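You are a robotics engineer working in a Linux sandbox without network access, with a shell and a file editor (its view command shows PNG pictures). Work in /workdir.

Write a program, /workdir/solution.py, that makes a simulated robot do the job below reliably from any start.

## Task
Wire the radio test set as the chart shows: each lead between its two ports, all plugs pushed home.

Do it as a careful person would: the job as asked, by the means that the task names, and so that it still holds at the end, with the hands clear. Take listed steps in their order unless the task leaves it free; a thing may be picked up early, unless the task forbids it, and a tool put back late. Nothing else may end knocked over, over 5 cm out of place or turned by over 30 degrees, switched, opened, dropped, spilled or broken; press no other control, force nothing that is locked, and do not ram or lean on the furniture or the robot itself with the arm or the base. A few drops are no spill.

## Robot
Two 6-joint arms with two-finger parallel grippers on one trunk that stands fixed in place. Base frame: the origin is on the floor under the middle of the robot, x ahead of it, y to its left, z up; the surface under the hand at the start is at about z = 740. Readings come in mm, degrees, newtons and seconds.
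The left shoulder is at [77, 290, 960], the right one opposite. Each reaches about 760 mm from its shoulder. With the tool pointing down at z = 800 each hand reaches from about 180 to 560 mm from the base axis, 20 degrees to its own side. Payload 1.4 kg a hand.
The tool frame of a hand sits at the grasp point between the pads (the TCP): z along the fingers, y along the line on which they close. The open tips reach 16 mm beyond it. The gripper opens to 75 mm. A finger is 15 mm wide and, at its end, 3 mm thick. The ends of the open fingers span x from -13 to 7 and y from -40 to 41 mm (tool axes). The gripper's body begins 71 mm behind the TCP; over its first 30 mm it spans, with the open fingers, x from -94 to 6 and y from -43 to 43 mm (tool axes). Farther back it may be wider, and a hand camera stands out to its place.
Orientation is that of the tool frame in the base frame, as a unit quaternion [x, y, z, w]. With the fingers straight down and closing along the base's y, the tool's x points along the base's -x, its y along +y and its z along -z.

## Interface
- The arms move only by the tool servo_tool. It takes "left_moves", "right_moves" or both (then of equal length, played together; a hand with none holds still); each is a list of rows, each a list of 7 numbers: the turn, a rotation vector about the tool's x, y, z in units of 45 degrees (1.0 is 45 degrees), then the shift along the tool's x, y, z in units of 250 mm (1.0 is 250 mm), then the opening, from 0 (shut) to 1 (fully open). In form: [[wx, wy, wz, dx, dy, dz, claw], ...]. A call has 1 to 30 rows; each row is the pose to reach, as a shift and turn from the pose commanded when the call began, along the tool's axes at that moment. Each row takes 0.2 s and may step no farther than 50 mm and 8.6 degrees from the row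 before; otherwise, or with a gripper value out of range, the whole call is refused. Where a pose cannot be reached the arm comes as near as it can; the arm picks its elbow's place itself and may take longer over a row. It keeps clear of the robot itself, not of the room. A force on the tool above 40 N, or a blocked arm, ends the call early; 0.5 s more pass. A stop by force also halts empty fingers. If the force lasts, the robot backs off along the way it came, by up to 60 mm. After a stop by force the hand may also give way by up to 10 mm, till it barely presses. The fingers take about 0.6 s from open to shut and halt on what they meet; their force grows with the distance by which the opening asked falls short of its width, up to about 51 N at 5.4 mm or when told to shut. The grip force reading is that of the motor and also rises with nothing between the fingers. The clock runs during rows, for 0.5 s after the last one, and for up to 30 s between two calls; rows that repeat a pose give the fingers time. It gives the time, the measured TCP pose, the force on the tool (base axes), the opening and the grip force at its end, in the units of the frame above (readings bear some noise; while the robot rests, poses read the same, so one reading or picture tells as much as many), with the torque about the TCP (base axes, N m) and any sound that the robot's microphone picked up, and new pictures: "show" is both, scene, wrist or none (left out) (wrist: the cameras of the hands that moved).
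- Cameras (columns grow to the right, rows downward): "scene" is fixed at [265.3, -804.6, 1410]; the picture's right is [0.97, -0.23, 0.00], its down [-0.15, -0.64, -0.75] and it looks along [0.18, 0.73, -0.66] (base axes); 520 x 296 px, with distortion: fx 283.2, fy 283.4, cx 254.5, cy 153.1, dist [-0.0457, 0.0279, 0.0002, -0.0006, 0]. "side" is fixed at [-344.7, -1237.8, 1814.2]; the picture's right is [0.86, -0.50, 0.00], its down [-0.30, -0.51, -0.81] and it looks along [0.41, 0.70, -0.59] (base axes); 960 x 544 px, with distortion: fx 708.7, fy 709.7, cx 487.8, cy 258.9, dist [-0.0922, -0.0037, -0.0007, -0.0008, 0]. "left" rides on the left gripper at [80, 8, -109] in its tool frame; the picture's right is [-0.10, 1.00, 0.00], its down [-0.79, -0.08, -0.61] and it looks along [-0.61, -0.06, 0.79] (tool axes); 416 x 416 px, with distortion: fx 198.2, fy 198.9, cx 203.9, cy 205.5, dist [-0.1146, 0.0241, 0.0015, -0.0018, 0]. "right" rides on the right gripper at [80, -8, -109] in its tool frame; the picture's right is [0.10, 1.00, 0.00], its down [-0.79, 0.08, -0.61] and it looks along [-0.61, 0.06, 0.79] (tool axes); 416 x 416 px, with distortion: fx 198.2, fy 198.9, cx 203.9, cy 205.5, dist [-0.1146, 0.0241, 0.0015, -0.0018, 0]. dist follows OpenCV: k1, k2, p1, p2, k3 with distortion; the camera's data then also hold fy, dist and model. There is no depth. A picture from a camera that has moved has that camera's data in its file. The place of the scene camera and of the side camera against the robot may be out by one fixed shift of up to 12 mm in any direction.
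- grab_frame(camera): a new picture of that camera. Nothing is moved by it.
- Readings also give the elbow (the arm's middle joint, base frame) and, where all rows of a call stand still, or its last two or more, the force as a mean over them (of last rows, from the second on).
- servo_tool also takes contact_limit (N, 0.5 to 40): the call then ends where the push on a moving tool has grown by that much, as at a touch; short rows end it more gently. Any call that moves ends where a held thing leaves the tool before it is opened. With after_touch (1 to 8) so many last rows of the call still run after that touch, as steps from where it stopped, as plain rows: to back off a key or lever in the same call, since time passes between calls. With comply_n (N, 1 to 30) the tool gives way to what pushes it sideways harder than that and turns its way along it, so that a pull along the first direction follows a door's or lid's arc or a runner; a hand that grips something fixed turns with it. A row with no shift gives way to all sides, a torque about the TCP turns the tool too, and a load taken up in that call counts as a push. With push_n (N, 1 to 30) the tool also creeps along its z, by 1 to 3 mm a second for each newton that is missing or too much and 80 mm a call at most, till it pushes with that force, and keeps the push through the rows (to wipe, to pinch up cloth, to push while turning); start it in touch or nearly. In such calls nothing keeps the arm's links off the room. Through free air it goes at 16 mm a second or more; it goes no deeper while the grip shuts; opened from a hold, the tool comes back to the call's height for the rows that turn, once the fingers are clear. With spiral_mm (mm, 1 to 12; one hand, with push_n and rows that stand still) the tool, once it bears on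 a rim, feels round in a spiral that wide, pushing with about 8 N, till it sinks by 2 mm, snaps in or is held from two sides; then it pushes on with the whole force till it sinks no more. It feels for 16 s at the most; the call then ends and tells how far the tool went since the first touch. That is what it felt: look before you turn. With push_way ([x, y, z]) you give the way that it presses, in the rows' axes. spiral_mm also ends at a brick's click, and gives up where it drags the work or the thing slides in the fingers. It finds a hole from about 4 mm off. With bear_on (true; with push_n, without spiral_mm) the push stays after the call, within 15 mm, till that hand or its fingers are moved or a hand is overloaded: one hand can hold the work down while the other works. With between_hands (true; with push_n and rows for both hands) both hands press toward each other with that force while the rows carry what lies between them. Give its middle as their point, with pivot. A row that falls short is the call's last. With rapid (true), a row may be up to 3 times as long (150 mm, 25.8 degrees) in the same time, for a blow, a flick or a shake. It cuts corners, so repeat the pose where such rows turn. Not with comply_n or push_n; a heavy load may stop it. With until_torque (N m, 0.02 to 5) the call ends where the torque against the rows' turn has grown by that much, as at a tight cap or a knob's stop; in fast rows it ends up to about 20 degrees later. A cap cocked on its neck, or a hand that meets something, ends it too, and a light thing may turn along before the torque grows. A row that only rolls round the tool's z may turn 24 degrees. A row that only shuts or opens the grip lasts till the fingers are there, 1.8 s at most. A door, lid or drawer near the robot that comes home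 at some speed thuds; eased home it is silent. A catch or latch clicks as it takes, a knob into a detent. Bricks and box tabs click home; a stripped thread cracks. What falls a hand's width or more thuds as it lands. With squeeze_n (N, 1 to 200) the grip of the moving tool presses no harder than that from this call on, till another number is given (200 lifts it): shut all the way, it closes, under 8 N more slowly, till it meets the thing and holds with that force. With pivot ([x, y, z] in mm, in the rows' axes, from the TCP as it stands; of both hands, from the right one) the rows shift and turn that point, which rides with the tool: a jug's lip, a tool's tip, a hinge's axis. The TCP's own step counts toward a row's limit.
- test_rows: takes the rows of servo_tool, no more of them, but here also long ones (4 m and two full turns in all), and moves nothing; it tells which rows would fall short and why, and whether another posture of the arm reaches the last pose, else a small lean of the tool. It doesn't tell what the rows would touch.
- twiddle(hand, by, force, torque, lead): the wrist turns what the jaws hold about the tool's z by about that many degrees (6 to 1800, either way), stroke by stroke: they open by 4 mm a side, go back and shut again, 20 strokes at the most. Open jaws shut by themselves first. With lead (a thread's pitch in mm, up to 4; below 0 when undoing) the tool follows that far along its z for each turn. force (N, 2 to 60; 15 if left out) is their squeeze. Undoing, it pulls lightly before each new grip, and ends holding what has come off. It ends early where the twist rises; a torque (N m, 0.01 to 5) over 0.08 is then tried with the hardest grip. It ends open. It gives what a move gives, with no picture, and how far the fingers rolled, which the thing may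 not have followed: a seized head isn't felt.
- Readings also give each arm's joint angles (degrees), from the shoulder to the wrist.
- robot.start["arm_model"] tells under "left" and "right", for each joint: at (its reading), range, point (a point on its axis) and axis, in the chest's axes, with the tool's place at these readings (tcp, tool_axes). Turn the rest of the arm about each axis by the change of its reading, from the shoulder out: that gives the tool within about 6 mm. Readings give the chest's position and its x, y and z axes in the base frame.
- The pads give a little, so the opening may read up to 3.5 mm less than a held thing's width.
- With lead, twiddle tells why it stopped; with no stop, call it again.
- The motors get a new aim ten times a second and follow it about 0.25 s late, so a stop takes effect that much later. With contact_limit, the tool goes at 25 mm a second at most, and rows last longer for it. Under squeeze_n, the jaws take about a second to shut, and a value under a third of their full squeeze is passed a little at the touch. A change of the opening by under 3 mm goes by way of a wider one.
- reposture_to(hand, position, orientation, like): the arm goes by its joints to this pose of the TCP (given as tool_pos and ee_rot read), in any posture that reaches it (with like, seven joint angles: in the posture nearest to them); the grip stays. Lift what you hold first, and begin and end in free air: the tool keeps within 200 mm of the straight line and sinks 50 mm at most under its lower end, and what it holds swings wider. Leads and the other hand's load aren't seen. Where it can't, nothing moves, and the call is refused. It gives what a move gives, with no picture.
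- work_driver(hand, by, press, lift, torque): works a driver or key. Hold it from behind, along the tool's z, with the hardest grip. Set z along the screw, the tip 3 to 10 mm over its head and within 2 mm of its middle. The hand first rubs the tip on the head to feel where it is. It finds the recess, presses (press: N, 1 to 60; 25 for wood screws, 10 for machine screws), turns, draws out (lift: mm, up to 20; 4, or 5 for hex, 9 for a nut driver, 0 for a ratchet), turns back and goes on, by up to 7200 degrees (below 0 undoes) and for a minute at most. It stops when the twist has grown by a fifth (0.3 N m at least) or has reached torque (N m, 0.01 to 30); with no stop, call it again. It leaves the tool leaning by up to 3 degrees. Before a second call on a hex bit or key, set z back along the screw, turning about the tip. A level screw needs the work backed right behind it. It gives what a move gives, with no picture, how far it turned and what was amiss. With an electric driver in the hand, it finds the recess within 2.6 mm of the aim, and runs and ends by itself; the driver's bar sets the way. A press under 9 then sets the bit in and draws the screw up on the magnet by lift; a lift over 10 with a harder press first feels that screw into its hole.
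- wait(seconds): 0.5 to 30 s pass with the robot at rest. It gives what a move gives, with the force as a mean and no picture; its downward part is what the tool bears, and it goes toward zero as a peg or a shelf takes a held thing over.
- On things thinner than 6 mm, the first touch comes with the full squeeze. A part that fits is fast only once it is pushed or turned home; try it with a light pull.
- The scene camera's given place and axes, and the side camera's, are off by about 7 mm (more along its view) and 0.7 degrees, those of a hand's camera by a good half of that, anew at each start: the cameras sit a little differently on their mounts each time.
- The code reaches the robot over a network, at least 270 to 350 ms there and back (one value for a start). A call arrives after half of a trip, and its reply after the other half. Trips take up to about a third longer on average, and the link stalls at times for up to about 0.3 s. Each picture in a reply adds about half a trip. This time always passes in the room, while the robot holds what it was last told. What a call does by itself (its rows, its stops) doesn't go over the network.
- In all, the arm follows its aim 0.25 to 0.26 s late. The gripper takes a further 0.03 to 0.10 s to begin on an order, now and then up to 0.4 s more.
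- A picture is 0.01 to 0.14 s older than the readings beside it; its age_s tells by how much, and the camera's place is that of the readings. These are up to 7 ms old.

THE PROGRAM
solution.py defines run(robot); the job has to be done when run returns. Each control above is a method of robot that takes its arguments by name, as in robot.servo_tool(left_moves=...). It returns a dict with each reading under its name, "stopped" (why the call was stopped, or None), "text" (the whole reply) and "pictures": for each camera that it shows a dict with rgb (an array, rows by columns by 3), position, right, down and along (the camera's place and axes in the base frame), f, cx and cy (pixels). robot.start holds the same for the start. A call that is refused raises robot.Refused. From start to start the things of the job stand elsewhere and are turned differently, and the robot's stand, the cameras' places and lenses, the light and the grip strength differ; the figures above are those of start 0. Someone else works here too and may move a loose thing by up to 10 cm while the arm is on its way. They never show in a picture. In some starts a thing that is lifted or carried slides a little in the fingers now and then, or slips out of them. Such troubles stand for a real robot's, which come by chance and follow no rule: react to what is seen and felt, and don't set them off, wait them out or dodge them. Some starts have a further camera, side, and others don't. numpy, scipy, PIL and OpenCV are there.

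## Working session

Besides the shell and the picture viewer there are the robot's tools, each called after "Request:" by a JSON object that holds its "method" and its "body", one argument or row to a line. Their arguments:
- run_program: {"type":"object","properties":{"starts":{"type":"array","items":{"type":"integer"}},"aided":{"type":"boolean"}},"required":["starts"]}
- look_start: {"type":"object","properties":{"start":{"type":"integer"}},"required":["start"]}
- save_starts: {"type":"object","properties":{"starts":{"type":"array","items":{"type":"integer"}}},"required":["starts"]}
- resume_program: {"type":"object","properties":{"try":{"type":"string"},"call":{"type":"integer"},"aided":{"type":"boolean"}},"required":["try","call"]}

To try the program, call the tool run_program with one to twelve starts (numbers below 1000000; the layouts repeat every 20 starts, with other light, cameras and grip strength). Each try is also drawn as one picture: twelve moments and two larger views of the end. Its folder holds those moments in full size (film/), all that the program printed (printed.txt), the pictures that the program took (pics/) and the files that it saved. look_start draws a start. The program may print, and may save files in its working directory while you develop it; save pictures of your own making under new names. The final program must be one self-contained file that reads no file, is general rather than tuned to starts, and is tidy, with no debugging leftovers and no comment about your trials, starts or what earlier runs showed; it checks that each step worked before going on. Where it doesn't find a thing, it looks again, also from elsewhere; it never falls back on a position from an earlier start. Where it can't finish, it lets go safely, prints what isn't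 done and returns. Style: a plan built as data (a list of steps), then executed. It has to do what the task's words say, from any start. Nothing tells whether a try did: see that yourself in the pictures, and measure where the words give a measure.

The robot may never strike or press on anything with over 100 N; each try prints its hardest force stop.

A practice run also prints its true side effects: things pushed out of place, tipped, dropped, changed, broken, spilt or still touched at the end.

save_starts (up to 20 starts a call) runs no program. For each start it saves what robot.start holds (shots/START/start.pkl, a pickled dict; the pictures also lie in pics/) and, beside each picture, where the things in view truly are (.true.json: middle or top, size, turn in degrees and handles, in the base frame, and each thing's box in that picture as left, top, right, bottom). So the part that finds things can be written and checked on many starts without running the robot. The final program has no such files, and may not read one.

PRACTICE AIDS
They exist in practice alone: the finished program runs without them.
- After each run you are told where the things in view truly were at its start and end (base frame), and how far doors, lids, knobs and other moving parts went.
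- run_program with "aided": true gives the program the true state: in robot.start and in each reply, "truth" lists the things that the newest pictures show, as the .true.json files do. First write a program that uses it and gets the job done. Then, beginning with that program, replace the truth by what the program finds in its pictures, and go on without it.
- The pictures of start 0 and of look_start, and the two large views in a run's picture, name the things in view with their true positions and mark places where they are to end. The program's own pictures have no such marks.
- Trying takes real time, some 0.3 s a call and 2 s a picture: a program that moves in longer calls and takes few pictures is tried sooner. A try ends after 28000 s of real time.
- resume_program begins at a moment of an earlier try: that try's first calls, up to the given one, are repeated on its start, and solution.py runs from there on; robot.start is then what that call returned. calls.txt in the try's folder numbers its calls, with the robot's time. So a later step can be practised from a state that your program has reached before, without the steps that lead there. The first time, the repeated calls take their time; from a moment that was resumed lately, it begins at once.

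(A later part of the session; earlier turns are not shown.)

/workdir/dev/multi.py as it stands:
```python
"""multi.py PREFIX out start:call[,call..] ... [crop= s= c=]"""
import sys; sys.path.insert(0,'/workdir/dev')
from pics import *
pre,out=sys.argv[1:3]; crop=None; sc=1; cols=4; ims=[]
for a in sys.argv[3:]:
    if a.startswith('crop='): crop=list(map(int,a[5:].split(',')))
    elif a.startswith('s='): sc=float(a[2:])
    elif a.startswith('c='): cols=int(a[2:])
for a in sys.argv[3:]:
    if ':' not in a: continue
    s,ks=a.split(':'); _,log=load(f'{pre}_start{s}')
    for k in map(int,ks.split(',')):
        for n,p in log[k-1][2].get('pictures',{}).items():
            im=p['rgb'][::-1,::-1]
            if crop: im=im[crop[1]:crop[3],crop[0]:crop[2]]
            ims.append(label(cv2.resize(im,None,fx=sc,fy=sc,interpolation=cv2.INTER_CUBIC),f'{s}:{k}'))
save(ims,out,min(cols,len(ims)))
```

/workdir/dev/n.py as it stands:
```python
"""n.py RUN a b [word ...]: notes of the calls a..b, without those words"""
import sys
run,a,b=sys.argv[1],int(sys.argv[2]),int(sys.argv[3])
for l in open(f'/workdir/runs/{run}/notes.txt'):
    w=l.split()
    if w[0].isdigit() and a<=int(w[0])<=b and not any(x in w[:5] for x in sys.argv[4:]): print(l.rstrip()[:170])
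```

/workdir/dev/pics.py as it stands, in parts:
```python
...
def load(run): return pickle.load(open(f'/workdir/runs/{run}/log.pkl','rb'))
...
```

```bash
cd /workdir && cp -r src v/src_v7 && python dev/odd.py 023 | cut -c1-210
```

```text
# 023_start40 grasps 17 clears 2
yellow analyser LAN {DRAW OUT (422, -29, -137) 16.0 (-125, 60, 0) f[4. -2. -0.]} d[-0.1,-0.3,0.6] s2.2 {WEDGED 2.9 f[-0. -1. -1.]}
  75 233s[.61,.51,('again',-.0)] L[.51] [(366,47,11)] l drag -42 4 0 0 c368 w752->(330,11,-14) h0.0 s2.2
  85 263s L[.66] [(328,-7,-20)] l lift 0 18 0 0 c146 w0->(386,340,47) h0.6 s14.4
  95 292s L[.73] [(384,347,39)] l work 0 c0 h0.51 s14.8 i0.43/-0.5 p[6.6,0.6,1.5] x SNAP
clear black chamber DC orange
  133 398s L[.67,.61] [(495,-228,-28),(454,-304,-28)] r drag -41 33 0 0 c143 w0->(418,-358,-57) h0.59 s2.2
black switch DC
  179 527s L[.77,.66] [(416,-358,-59),(494,-228,-26)] r tow -51 48 0 0 c143 w0->(406,-206,-26) h0.51 s1.4
  188 564s L[.8,.75] [(413,-355,-43),(406,-204,-23)] r work 0 c0 h0.87 s14.8 i0.45/-0.8 p[4.3,-0.6,0.1] SNAP
# 023_start42 grasps 18 clears 3
blue switch B
  101 297s L[.93,.91] [(494,202,6),(486,288,6)] l drag 0 48 0 0 c92 w0->(458,184,2) h0.73 s14.3
  112 307s L[.95,.92] [(456,188,6),(486,289,5)] r work 0 c0 h0.83 s14.3 i0.46/-0.2 p[2.5,-1.,-1.8] SNAP
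yellow analyser LAN
  159 471s L[.52] [(420,42,7)] l drag -42 48 0 0 c141 w289->(384,78,41) h0.41 s1.8
  170 502s L[.66] [(377,100,41)] l work 0 c0 h0.61 s14.5 i0.44/-0.6 p[5.1,-0.1,-0.1] SNAP
red switch A
  201 592s L[.52,('again',.0)] L[.58] [(459,-147,-64)] r drag -32 33 0 0 c130 w553->(459,-93,-20) h0.59 s2.2
  212 628s L[.75] [(460,-91,-63)] r work 0 c0 h0.47 s14.5 i0.4/-3.0 p[4.2,-0.8,-1.8] SNAP
orange switch C
  225 665s L[.73,.65] [(355,-380,-1),(333,-482,-17)] r work 0 c0 h0.64 s14.5 i0.39/-2.1 p[-2.2,-2.8,-7.4] i0.45/-1.6 p[1.3,1.5,-1.,] SNAP
# 023_start43 grasps 41 clears 2
white switch D
  63 209s L[.82] [(413,-157,52)] r drag 7 18 0 0 c196 w910->(413,-211,14) h0.84 s14.4
  73 245s L[.84] [(411,-208,40)] r tow -140 18 0 0 c226 w951->(340,-295,55) h0.84 s2.2
  84 276s L[.76,('again',.0)] L[.7] [(378,-333,28)] r lift 7 4 0 0 c293 w964->(389,-214,47) h0.77 s14.8
  95 300s L[.86] [(391,-218,34)] r work 0 c0 h0.88 s14.4 i0.3/4.8 p[1.,-0.5,-0.3] SNAP
blue switch B
  124 383s7,.87,('again',.0)] L[.88,.88] [(347,227,16),(387,240,-16)] l drag 0 18 0 0 c96 w0->(365,245,26) h0.87 s14.4
  134 414s L[.88,.87] [(397,257,-12),(359,245,24)] l work 0 c0 h0.47 s14.4 i0.36/-1.2 p[1.,-0.5,0.3] SNAP
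blue analyser RX
  150 458s L[.72,('again',.0)] L[.79] [(368,197,85)] l lift 7 4 0 0 c140 w886->(374,112,11) h0.76 s13.0
  159 492s L[.88] [(373,105,50)] l work 0 c0 h0.78 s14.4 i0.41/-2.7 p[3.9,0.1,0.6] SNAP
red analyser TX
  178 546s L[.84,.81] [(346,-160,38),(378,-162,93)] r lift 0 18 0 35 c145 w14->(357,131,47) h0.83 s14.4
  191 595s L[.79] [(368,88,38),(378,-162,93)] l drag -32 18 0 0 c190 w497->(350,106,47) h0.78 s2.2
  202 628s L[.82] [(354,82,28),(378,-162,93)] l drag -32 4 0 0 c187 w177->(336,100,47) h0.0 s2.2
  212 660s L[.83] [(331,64,14),(378,-162,93)] l lift -7 4 0 35 c244 w21->(339,203,47) h0.79 s13.0
  222 699s L[.68] [(334,200,-2),(378,-162,93)] l drag 0 18 0 0 c175 w0->(334,200,46) h0.7 s13.0
  232 721s L[.71] [(332,198,-3),(378,-162,93)] l drag -7 4 0 0 c227 w0->(350,234,45) h0.69 s13.3
  243 746s L[.69] [(349,227,-6),(378,-162,93)] l drag 0 4 0 0 c231 w0->(349,227,42) h0.67 s13.7
FAILED
red switch A
  255 792s L[.82,('again',.0)] L[.81] [(382,-98,-55),(349,227,42)] r drag 7 4 0 0 c289 w451->(364,-134,-21) h0.78 s14.4
  266 818s L[.81] [(363,-131,-14),(349,227,42)] r work 0 c0 h0.59 s14.4 i0.5/-4.1 p[1.3,-0.4,-2.6] SNAP
red analyser TX
  285 867s L[.8,('again',.0)] L[.75] [(340,165,2)] l drag 0 18 0 0 c140 w218->(358,201,50) h0.74 s12.6
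  295 895s L[.68] [(359,199,2)] l drag 0 18 0 0 c98 w0->(359,199,50) h0.71 s13.0
  305 917s L[.69] [(357,198,2)] l drag 0 48 0 0 c138 w0->(357,198,50) h0.59 s13.0
  317 944s L[.7] [(358,194,0)] l drag -7 4 0 0 c169 w0->(358,194,48) h0.75 s13.0
  327 966s L[.66] [(357,193,0)] l drag -7 33 0 0 c210 w0->(357,193,48) h0.67 s13.0
  337 991s L[.68] [(356,192,0)] l drag 7 33 0 0 c249 w0->(338,192,48) h0.64 s12.6
  348 1016s L[.67] [(337,190,0)] l drag 0 4 0 0 c247 w0->(337,190,48) h0.7 s13.0
FAILED
yellow switch LAN
  357 1036s L[.7,.67] [(422,32,-13),(392,168,19)] l work 0 c0 h0.57 s14.8 i0.31/-0.2 p[2.3,1.8,-1.7] x i0.31/0.3 p[3.,-0.1,-0.2] SNAP
orange switch C
  390 1121sain',.0)] L[.69,.66] L[.7,.62] [(365,-440,27),(373,-539,28)] r drag -32 18 0 0 c136 w170->(365,-512,-21) h0.74 s2.2
  399 1146s L[.73,.64] [(366,-511,17),(372,-539,29)] r work 0 c22 h0.65 s14.4 i0.49/-0.9 p[1.9,-0.6,-0.5] SNAP
orange chamber MAIN
  415 1203s L[.49,('again',.0)] L[.55] [(354,-446,-78)] r tow -111 18 0 0 c197 w277->(302,-330,-70) h0.0 s2.2
  425 1230s L[.68] [(310,-327,-64)] r work 0 c0 h0.51 s14.4 i0.59/-2.9 p[3.6,-0.7,-0.5] SNAP
inspect 11 [] [] ['FAILED']
red analyser TX
  445 1288s L[.83] [(338,180,8)] l drag -7 18 0 0 c106 w23->(338,198,56) h0.78 s14.4
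  455 1328s L[.75] [(338,196,4)] l lift 7 33 0 0 c280 w18->(429,184,20) h0.71 s13.7
  464 1354s L[.76,.69] [(426,178,-12)] l work 0 c0 h0.74 s12.6 i0.36/0.3 p[2.6,0.2,-0.6] SNAP
# 023_start45 grasps 23 clears 3
black chamber DC
  127 383s L[.84,.63] [(468,-271,10)] r drag -41 33 0 0 c212 w0->(414,-253,56) h0.84 s2.3
  137 413s L[.87,.42] [(412,-255,9)] r work 0 c0 h0.9 s14.5 i0.53/0.5 p[3.7,-0.,-0.1] SNAP
blue analyser RX
  179 532s L[.78,.75] [(301,220,27),(308,201,52)] l drag 7 4 0 0 c555 w482->(355,292,37) h0.77 d[0.3,0.8,6.9]
  189 589s L[.77,.75] [(301,221,27),(308,201,51)] l drag 7 4 0 0 c665 w466->(355,293,37) h0.78 d[1.4,0.2,7.,]
  197 635s L[.77,.77] [(309,201,52),(301,221,27)] l drag -7 4 0 0 c732 w440->(355,293,37) h0.77 s0.0
  208 666s8,.74,('again',.0)] L[.79,.78] [(309,202,52),(302,222,25)] l drag 7 4 0 0 c723 w363->(356,294,36) h0.81 d[1.3,-0.5,6.5]
  218 693s L[.8,.8] [(301,222,26),(309,201,52)] l drag -7 4 0 0 c733 w363->(355,294,37) h0.8 s14.5
  227 715s L[.9,.82] [(355,295,27),(332,204,42)] l work 0 c0 h0.78 s14.5 i0.57/-2.0 p[2.3,-0.3,-0.6] SNAP
blue switch B
  239 746s L[.82] [(338,199,51)] l drag -42 4 0 0 c281 w408->(302,199,63) h0.0 s2.1
  249 781s L[.91] [(324,180,14)] l lift -7 4 0 35 c186 w27->(400,-52,-48) h0.89 s14.5
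  258 519s L[.89] [(401,-52,-42)] r work 0 c0 h0.81 s14.5 i0.5/0.0 p[2.5,-0.2,0.2] SNAP
# 023_start46 grasps 18 clears 4
blue switch B
  62 194s L[.9,.86] [(344,222,0),(343,308,1)] l drag 0 18 0 0 c74 w0->(362,222,6) h0.88 s14.4
  71 156s L[.89,.83] [(362,223,1),(344,308,1)] r work 0 c0 h0.89 s14.4 i0.55/0.1 p[1.6,-0.2,-0.9] SNAP
red switch A
  108 323s L[.85,.83] [(414,65,-15),(440,149,-18)] l work 0 c0 h0.58 s14.4 {STOP f[1. -0. -1.] stopped in row 8 (left hand): the held thing left the tool; the comman}
  118 345s L[.82,.82] [(405,48,-28),(440,149,-15)] l work 0 c0 h0.54 s14.4 i0.39/-2.1 p[2.3,-0.1,-0.3] SNAP
# 023_start47 grasps 18 clears 3
black chamber DC
  130 399s L[.59] [(468,-132,-35)] r work 0 c32 h0.71 d[3.6,4.3,5.2]
  143 432s L[.63] [(470,-136,-38)] r lift 7 48 0 0 c178 w17->(434,-355,-48) h0.75 s14.3
  157 477s3)] L[] L[.7] L[('again',.44)] [(450,-339,-64)] r work 0 c0 h0.72 s14.6 i0.48/1.1 p[4.3,-0.2,-0.5] SNAP
yellow analyser LAN
  213 621s8,.51,('again',.0)] L[.69,.57] [(469,215,-7),(430,273,-13)] l drag -42 33 0 0 c133 w297->(412,345,33) h0.42 s1.6
  222 649s L[.68,.67] [(412,352,7),(469,215,-7)] l work 0 c0 h0.71 s14.6 i0.41/-0.8 p[1.7,-0.1,-1.,] SNAP
# 023_start48 grasps 19 clears 3
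black switch DC
  37 131s L[.83] [(317,-231,75)] r work 0 c13 h0.78 s14.5 i0.45/-3.3 p[5.6,-3.,-0.3] x SNAP
clear red analyser TX yellow blue
  103 318s L[.86,.79] [(414,15,-6),(405,-70,-6)] r drag 0 33 0 0 c154 w0->(414,69,25) h0.75 d[0.1,1.2,4.7]
yellow switch LAN
  113 344s L[.73,.69] [(356,118,-2),(350,32,-4)] r drag 0 18 0 0 c119 w197->(350,68,24) h0.68 s14.5
  125 369s L[.68,.67] [(351,69,4),(355,118,-3)] r work 0 c0 h0.58 s14.2 i0.33/-2.4 p[4.,0.7,-1.6] SNAP
yellow analyser LAN
  141 421s L[.67] [(358,118,18)] l drag 0 18 0 0 c66 w0->(376,118,18) h0.67 s14.5
  150 441s L[.68] [(375,115,24)] l work 0 c0 h0.66 s14.5 i0.42/0.1 p[4.6,-0.6,-0.3] SNAP
red analyser TX {DRAW OUT (299, 8, -144) 16.0 (-45, 0, 0) f[-2. -1. -1.]} d[1.6,3.,0.9] s0.0
  248 653sL[.76,.63,('again',.0)] L[.64] [(371,29,10)] r tow -125 18 0 0 c553 w687->(311,-49,48) h0.64 s1.7
  261 778s L[.82] [(332,-47,55)] r lift 0 48 0 35 c173 w18->(414,193,48) h0.68 s14.5
  273 829s L[.76,.74] [(410,190,43)] l work 0 c0 h0.67 s14.5 i0.45/-0.0 p[2.2,0.,0.3] SNAP
# 023_start51 grasps 18 clears 2
yellow switch LAN
  101 300s43,('again',.0)] L[.47] L[.48] [(434,-12,-74)] l drag -42 33 0 0 c235 w935->(434,60,-26) h0.32 s2.2
  113 342s L[.7] [(435,60,-75)] l drag 0 18 0 0 c98 w497->(453,42,-10) h0.41 s14.4 {WEDGED 14.4 f[1. -0. -1.]}
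  126 374s L[.69] [(463,45,-13)] l work 0 c0 h0.46 s14.4 i0.32/-2.8 p[5.8,0.3,2.3] x SNAP
red analyser TX
  144 425sL[.71,.64,('again',.0)] L[.62] [(438,86,35),(412,-133,-26)] l drag -32 18 0 0 c211 w633->(456,14,-19) h0.83 s2.5
  153 446s L[.84,.7] [(456,16,-7),(412,-133,-28)] l work 0 c0 h0.55 s14.4 i0.55/-2.4 p[4.3,-0.,-0.1] SNAP
black switch DC
  222 654s L[.75,.62] [(439,-261,6),(465,-296,18)] r work 0 c1 h0.79 d[-4.1,0.3,0.3] {STOP f[-9. -1. 13.] stopped in row 1 (right hand): the force on the tool passed its limit} s14.4 STOP i0.39/1.3 p[2.1,-0.1,0
inspect 12 ['ora 0.7 1.3 4.8', 'blu 0.79 1.7 -1.4'] ["{PRESS orange ('switch', 'C') 14.4 [0.7 0.6 0. ] f[-2. -2. 1.]}", ' x', "{PRESS blue ('switch', 'B') 14.4 [1.2 0.7 -0.3] f[-2. -2. 1.]}", ' x'] ['FAILED']
inspect 12 ['blu 0.78 1.5 0.8'] [] []
# 023_start52 grasps 24 clears 3
white switch D
  74 232s L[.8] [(420,-91,56)] r drag 7 18 0 0 c106 w813->(420,-163,8) h0.81 s14.4
  85 266s L[.75] [(423,-161,43)] r drag 7 33 0 0 c233 w796->(423,-125,49) h0.72 s14.4
  95 300s L[.81] [(422,-127,46)] r tow -129 4 0 0 c281 w807->(334,-241,58) h0.0 s1.8
  105 333s L[.79] [(357,-257,43)] r drag 7 18 0 0 c270 w806->(357,-221,52) h0.82 s13.4
  115 359s L[.73] [(352,-224,46)] r drag 7 18 0 0 c189 w367->(370,-170,25) h0.75 s14.4
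  124 382s L[.79] [(380,-177,18)] r work 0 c0 h0.78 s14.4 i0.2/3.8 p[1.7,-0.3,0.2] SNAP
orange chamber MAIN
  139 423s L[.66,.62] [(321,-459,-46),(394,-286,6)] r drag 0 18 0 0 c88 w0->(375,-441,-17) h0.7 s14.4
  148 447s L[.67,.62] [(372,-442,-37),(394,-286,6)] r work 0 c0 h0.57 s14.4 i0.51/-1.1 p[2.3,-0.4,-0.2] SNAP
red analyser TX
  179 528s7,.53,('again',.0)] L[.72,.61] [(340,-104,44),(349,-139,130)] r drag 7 18 0 0 c100 w517->(358,-50,26) h0.67 s14.4
  189 539s L[.77,.63] [(366,-57,21),(359,-134,117)] l work 0 c0 h0.47 s14.4 i0.49/-2.8 p[3.1,0.2,-1.6] SNAP
red switch A
  204 609s L[.72,('again',.0)] L[.76] [(424,19,7)] r work 0 c0 h0.47 s14.4 i0.42/-2.0 p[0.6,-2.5,-3.8] x i0.4/-1.2 p[3.,-0.6,-1.5] SNAP
blue analyser RX
  250 742s L[.66,('again',.0)] L[.84] [(340,218,81)] l drag 0 18 0 0 c101 w16->(394,164,7) h0.8 s14.4
  259 769s L[.83] [(397,145,10)] l drag -32 18 0 0 c186 w206->(415,163,31) h0.85 s2.2
  270 796s L[.87,.67] [(415,163,15)] l work 0 c0 h0.81 s14.4 i0.5/-2.6 p[3.,0.3,-1.5] SNAP
# 023_start53 grasps 23 clears 3
blue analyser RX
  117 346s L[.69,('again',.0)] L[.79] [(365,362,87)] l drag 7 18 0 0 c113 w128->(383,308,44) h0.71 s14.4
  127 376s L[.8] [(379,311,81)] l drag 7 33 0 0 c109 w153->(397,329,8) h0.64 s14.4
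  138 405s L[.83] [(397,316,24)] l work 0 c30 h0.77 s14.4 i0.49/-1.5 p[3.5,-0.9,0.1] SNAP
red switch A
  155 444s L[.77,.72] [(337,11,-19),(366,138,-11)] l drag 0 18 0 0 c63 w0->(355,11,-13) h0.75 s14.4
  164 463s L[.78,.72] [(355,11,-20),(365,137,-12)] l work 0 c0 h0.48 s14.4 i0.23/-2.5 p[2.,0.7,0.,] SNAP
yellow switch LAN
  191 534s L[.67,.55] [(424,288,-13),(381,201,-26)] l lift 7 4 0 0 c156 w339->(319,113,-48) h0.55 s14.4
  203 566s L[.68,.39] [(319,107,-41),(424,288,-13)] l drag 0 18 0 0 c107 w0->(337,71,-44) h0.6 s14.4
  212 588s L[.68,.63] [(338,73,-45),(418,283,15)] l work 0 c0 h0.48 s14.4 i0.26/0.2 p[3.4,0.3,1.3] SNAP
yellow analyser LAN
  227 624s L[.73,('again',.33)] [(418,282,11)] l work 35 c185 h0.58 s0.0
  265 744s)] L[.49] L[.36,('again',.44)] [(367,259,36)] l lift 7 18 0 0 c587 w750->(371,395,48) h0.5 s14.4
  276 769s L[.67] [(410,407,46)] l work 0 c0 h0.55 s14.6 i0.42/0.1 p[5.1,-0.5,0.1] SNAP
orange chamber MAIN
  289 806s L[.65,.64] [(385,-202,6),(311,-374,-35)] r drag 0 18 0 0 c83 w0->(329,-410,-39) h0.72 s14.4
  298 827s L[.63,.59] [(329,-411,-42),(385,-201,8)] r work 0 c0 h0.55 s14.4 i0.44/-0.7 p[1.3,0.6,-1.1] SNAP
# 023_start56 grasps 20 clears 2
take_stock
FAILED
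yellow switch LAN
  83 247s L[.66,.59] [(535,153,21),(476,268,46)] l tow -52 33 0 0 c139 w0->(469,131,21) h0.0 s1.9
  92 281s L[.67,.64] [(468,131,23),(475,269,43)] l work 0 c0 h0.62 s14.4 i0.33/-0.2 p[0.3,-2.5,-3.8] x i0.34/-0.2 p[1.4,1.,-3.,] SNAP
clear black chamber DC orange
  155 464s L[.73,.66] [(420,49,50),(392,-203,13)] r drag -7 48 0 0 c124 w85->(374,-311,-35) h0.84 s0.8
orange switch C
  167 500s L[.63,.54] [(512,-432,29),(554,-508,29)] r drag -7 48 0 0 c108 w0->(476,-468,-2) h0.56 s14.4
  178 527s L[.62,.59] [(472,-463,28),(554,-508,29)] r work 0 c0 h0.53 s14.4 i0.47/-2.1 p[2.1,-1.1,-6.9] i0.5/-0.7 p[-0.4,2.5,-2.4] x i0.48/-0.7 p[1.3,3.7,-0.2] x x i0.47/-0.4 p[1.4,-0.4,-0.6] x x i0.45/-0.3 p[1
  228 670s,.54] L[.64,.43,('again',.43)] [(465,-478,-55),(468,-346,-22)] r drag 0 33 0 0 c218 w252->(450,-382,-51) h0.45 s14.4
  237 699s L[.66,.62] [(462,-370,-24),(464,-478,-56)] r work 0 c6 h0.6 s14.4 i0.44/-1.9 p[2.,-0.3,-0.5] SNAP
black switch DC
  276 829s L[.71,('again',.0)] L[.74] [(393,-116,81)] r tow -80 18 0 0 c166 w289->(363,-143,70) h0.0 s1.5
  285 855s L[.84] [(366,-146,79)] r work 0 c0 h0.87 s14.4 i0.47/-2.6 p[3.9,-0.4,-0.6] SNAP
# 023_start59 grasps 20 clears 3
red switch A
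  43 144s L[.82] [(439,-173,-58)] r drag 0 18 0 0 c123 w193->(457,-101,-10) h0.73 s14.5
  53 169s L[.82] [(457,-104,-49)] r drag 7 18 0 0 c136 w197->(457,-50,-8) h0.79 s13.9
  67 201s L[.83] [(455,-52,-37)] r drag 7 18 0 0 c173 w222->(401,-70,-30) h0.81 s14.5
  78 226s L[.81] [(409,-76,-17)] r work 0 c178 h0.54 s14.5 i0.38/-4.0 p[1.2,-0.5,-2.9] SNAP
white chamber AUX
  101 287s L[.74,.7,('again',.0)] L[.83] [(406,-216,-50)] r work 0 c0 h0.88 s14.5 i0.47/-2.2 p[-0.3,-7.4,-5.5] i0.52/-1.3 p[2.4,1.4,-2.5] SNAP
blue analyser RX
  150 419s L[.66,('again',.0)] L[.81] [(369,144,93)] r tow -52 18 0 0 c164 w823->(347,78,93) h0.0 s1.9
  161 476s L[.85] [(347,79,93)] r work 0 c50 h0.59 s14.5 i0.57/-3.1 p[4.,-1.1,-0.6] SNAP
inspect 12 ['red 0.82 1.8 4.2'] ["{PRESS red ('switch', 'A') 14.3 [0.6 0.4 -1. ] f[-2. -1. 1.]}", ' x'] ['FAILED']
```

```bash
cd /workdir && ls runs/023_start47/film; python dev/encl.py 023 | grep -i "pop"
```

```text
00_0s.png
01_30s.png
02_66s.png
03_94s.png
04_131s.png
05_175s.png
06_235s.png
07_304s.png
08_388s.png
09_484s.png
10_599s.png
11_739s.png
023_start40 pops []
023_start42 pops []
023_start43 pops []
023_start45 pops []
023_start46 pops []
023_start47 pops []
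023_start48 pops []
023_start51 pops []
023_start52 pops []
023_start53 pops []
023_start56 pops []
023_start59 pops []
```

```bash
cd /workdir && python dev/n.py 023_start51 222 232 | cut -c1-150; grep -h "stopped in" runs/023_start53/notes.txt | cut -c1-150; python - <<'E'
import pickle
for s in (51,53):
    _,log=pickle.load(open(f'/workdir/runs/023_start{s}/log.pkl','rb'))
    for k,e in enumerate(log):
        if isinstance(e[2],dict) and e[2].get('stopped'): print(s,k+1,e[0],len(e[1].get('left_moves',e[1].get('right_moves',[]))),e[2]['stopped'][:260])
E
python dev/n.py 023_start56 178 226 down hover shut ready| cut -c1-130; tail -3 runs/023_start47/notes.txt | cut -c1-60; python dev/multi.py 023 out 43:63,73,84 52:74 47:130,143,157,251 56:184,189,195,201 crop=30,110,386,416 s=1.2
```

```text
222 654s r locate 7 [0.75, 0.62] [(439, -261, 6), (465, -296, 18)] f[-3. -1. -0.]
222 654s r grip right ('work', 0) 1 1 work 1 False f[-3. -1. -0.]
223 659s r hover 9 0.79 [0.9 0. -0.7 -0.1 -0.3 0.3] f[0. -0. 2.]
225 663s r down [-4.3 0.1 0.3] f[-4. -1. 7.]
226 664s r down [-4.2 0.3 0.3] f[-7. -2. 11.]
227 666s r down [-4.1 0.3 0.3] f[-9. -2. 13.]
228 667s r STOP f[-9. -1. 13.] stopped in row 1 (right hand): the force on the tool passed its limit
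228 667s r shut 14.4 f[-9. -1. 13.] stopped in row 1 (right hand): the force on the tool passed its limit
230 671s r in hand 0.39 1.3 f[-2. -0. 2.]
230 671s r standoff 3 [-15.6 5.5 3.7] f[-2. -0. 2.]
232 675s r ready [-3.1 0. 4.2] f[-2. -0. 1.]
233 645s l STOP f[-10. -0. 16.] stopped in row 1 (left hand): the force on the tool passed its limit a
233 645s l shut 17.5 f[-10. -0. 16.] stopped in row 1 (left hand): the force on the tool passed its limit a
51 228 servo_tool 2 stopped in row 1 (right hand): the force on the tool passed its limit at 40 N (the readings are from after the stop); the commanded pose is now the measured one
53 233 servo_tool 2 stopped in row 1 (left hand): the force on the tool passed its limit at 40 N (the readings are from after the stop); the commanded pose is now the measured one
178 527s r locate 7 [0.62, 0.59] [(472, -463, 28), (554, -508, 29)] f[-5. 2. -1.]
178 527s r grip right ('work', 0) 0 0 work 0 False f[-5. 2. -1.]
184 545s r in hand 0.47 -2.1 f[-2. -1. 2.]
184 545s r standoff 5 [-16.1 5.7 4.1] f[-2. -1. 2.]
186 551s r probe [2.1 -1.1 -6.9] f[-4. -1. 1.]
187 554s r in hand 0.5 -0.7 f[2. 1. -2.]
187 554s r standoff 6 [-11.8 -2.4 0.4] f[2. 1. -2.]
190 561s r probe [-0.4 2.5 -2.4] f[-7. -2. 3.]
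191 566s r push [-10.8 -0.3 -4.6 -1. 1.8 1.1] f[-5. -2. 3.]
192 568s r in hand 0.48 -0.7 f[2. 1. -2.]
192 568s r standoff 6 [-14.3 -1.4 -0.2] f[2. 1. -2.]
194 574s r probe [1.3 3.7 -0.2] f[-8. -2. 3.]
195 578s r push [-9.5 0.2 -2.7 -1.1 1. 1.2] f[-4. -1. 2.]
196 582s r push [-9.3 1. -3.8 -0.7 1.7 1.3] f[-1. 1. 1.]
197 585s r in hand 0.47 -0.4 f[2. 1. -2.]
197 585s r standoff 6 [-15.4 -3.8 -1.5] f[2. 1. -2.]
202 596s r probe [1.4 -0.4 -0.6] f[-6. -2. 3.]
203 600s r push [-8.9 -0.1 -2.5 -0.9 1.4 1.1] f[-4. -2. 1.]
204 604s r push [-9.3 1.3 -3.5 -0.7 2.1 1.5] f[-1. -0. -1.]
205 607s r in hand 0.45 -0.3 f[2. 1. -2.]
205 607s r standoff 6 [-14.4 -3.8 1.8] f[2. 1. -2.]
210 617s r probe [1.6 1.5 -0.5] f[-5. -2. 2.]
211 621s r push [-7.1 -2.2 -2.9 -1.2 1.7 0.9] f[-5. -2. 2.]
212 625s r push [-7.5 -0.2 -3.5 -1.5 1.6 0.9] f[-1. 2. -1.]
213 628s r in hand 0.46 0.1 f[2. 1. -2.]
213 628s r standoff 6 [-15.7 -0.6 3.3] f[2. 1. -2.]
218 638s r probe [1. 2.7 -1.2] f[-8. -1. 3.]
219 642s r push [-9.5 -0.2 -3.6 -1.2 1.9 1.3] f[-4. -1. 1.]
220 646s r push [-8.5 -2.3 -4.5 -1.6 1.8 0.9] f[-1. 1. -1.]
== release right
== park left
== park right
```

View /workdir/v/out.png

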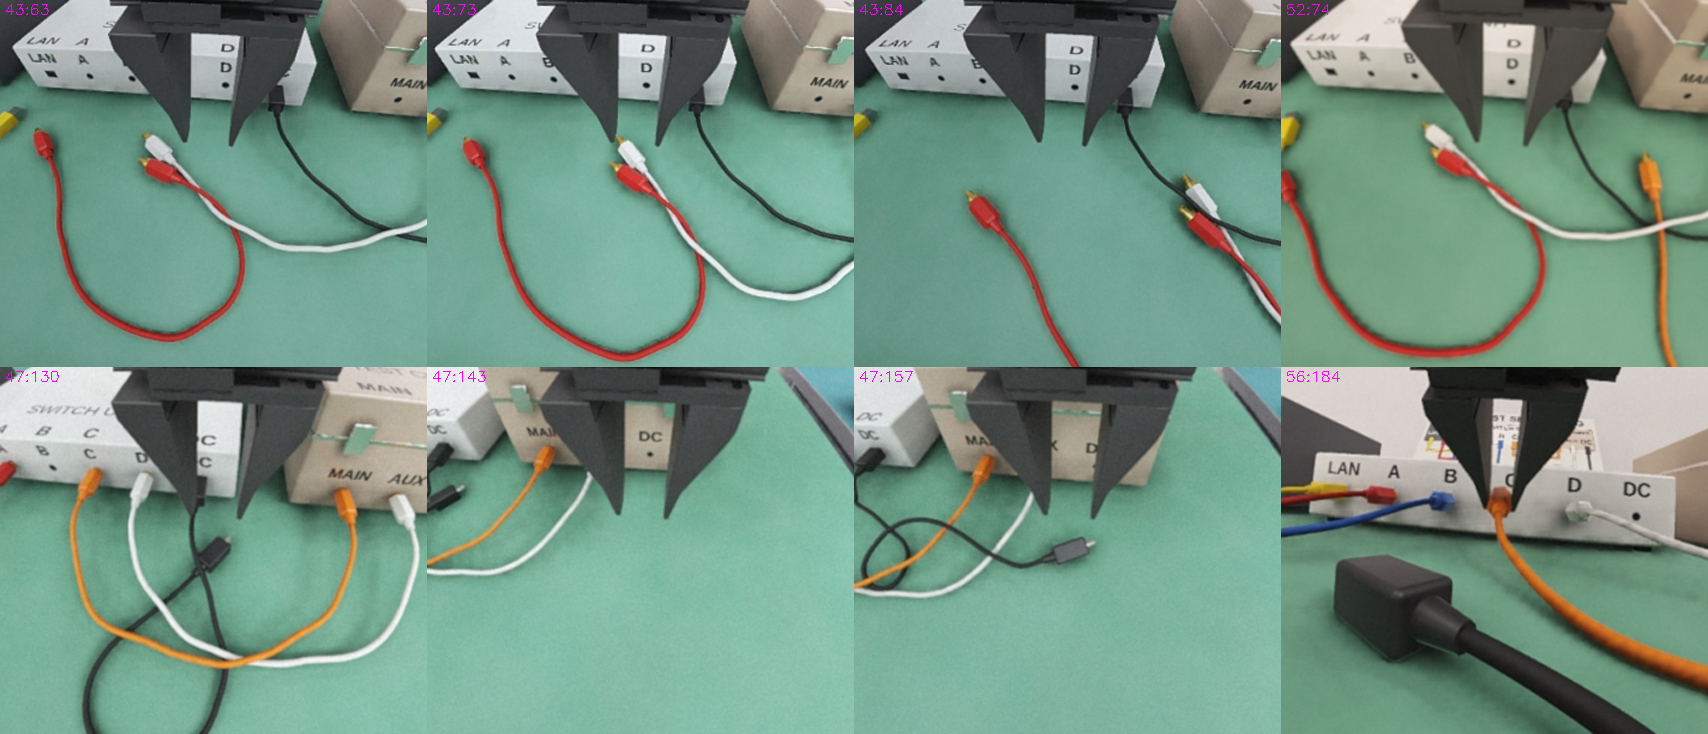

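```bash
cd /workdir && python dev/multi.py 023 out 56:184,187,192,197,205,213,243 45:233 51:223,230 53:227,228 crop=130,140,290,280 s=2.6; python dev/n.py 023_start56 237 248 down | cut -c1-130; python dev/n.py 023_start53 227 240 | cut -c1-130
```

```text
237 699s r locate 4 [0.66, 0.62] [(462, -370, -24), (464, -478, -56)] f[-3. 1. 0.]
237 699s r grip right ('work', 0) 6 6 work 6 False f[-3. 1. 0.]
238 703s r hover 3 0.6 [0.6 0.4 0.2 3.4 1.3 -0.1] f[-0. -0. 2.]
241 708s r shut 14.4 f[-0. -0. 2.]
242 714s r in hand 0.44 -1.9 f[-2. -1. 1.]
242 714s r standoff 5 [-16.2 3.5 5.2] f[-2. -1. 1.]
244 718s r ready [-3.5 -0.7 3.4] f[-2. -2. 1.]
245 721s r probe [2. -0.3 -0.5] f[-9. -3. 5.]
246 726s r push snap [-0.9 0.3 0.3 -0.8 0.1 0.3] f[-7. -2. 5.]
227 624s l locate 9 [0.73, ('again', 0.33)] [(418, 282, 11)] f[-4. 0. -0.]
227 624s l grip left ('work', 35) 184 185 work 184 False f[-4. 0. -0.]
228 637s l hover 4 0.58 [0.7 0.4 0.3 -0.1 1.3 0.6] f[-0. 1. 2.]
230 641s l down [-3.7 1.3 0.1] f[-4. 1. 7.]
231 642s l down [-3.8 1.2 -0. ] f[-6. 0. 10.]
232 644s l down [-3.6 1.3 -0.1] f[-10. 0. 15.]
233 645s l STOP f[-10. -0. 16.] stopped in row 1 (left hand): the force on the tool passed its limit a
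233 645s l shut 17.5 f[-10. -0. 16.] stopped in row 1 (left hand): the force on the tool passed its limit a
238 654s l locate 8 [0.7, 0.45, ('again', 0.44)] [(421, 281, 11)] f[-3. -0. -1.]
239 664s l DRAW OUT (283, 235, -105) 16.0 (-45, -60, 0) f[3. 0. -0.]
```

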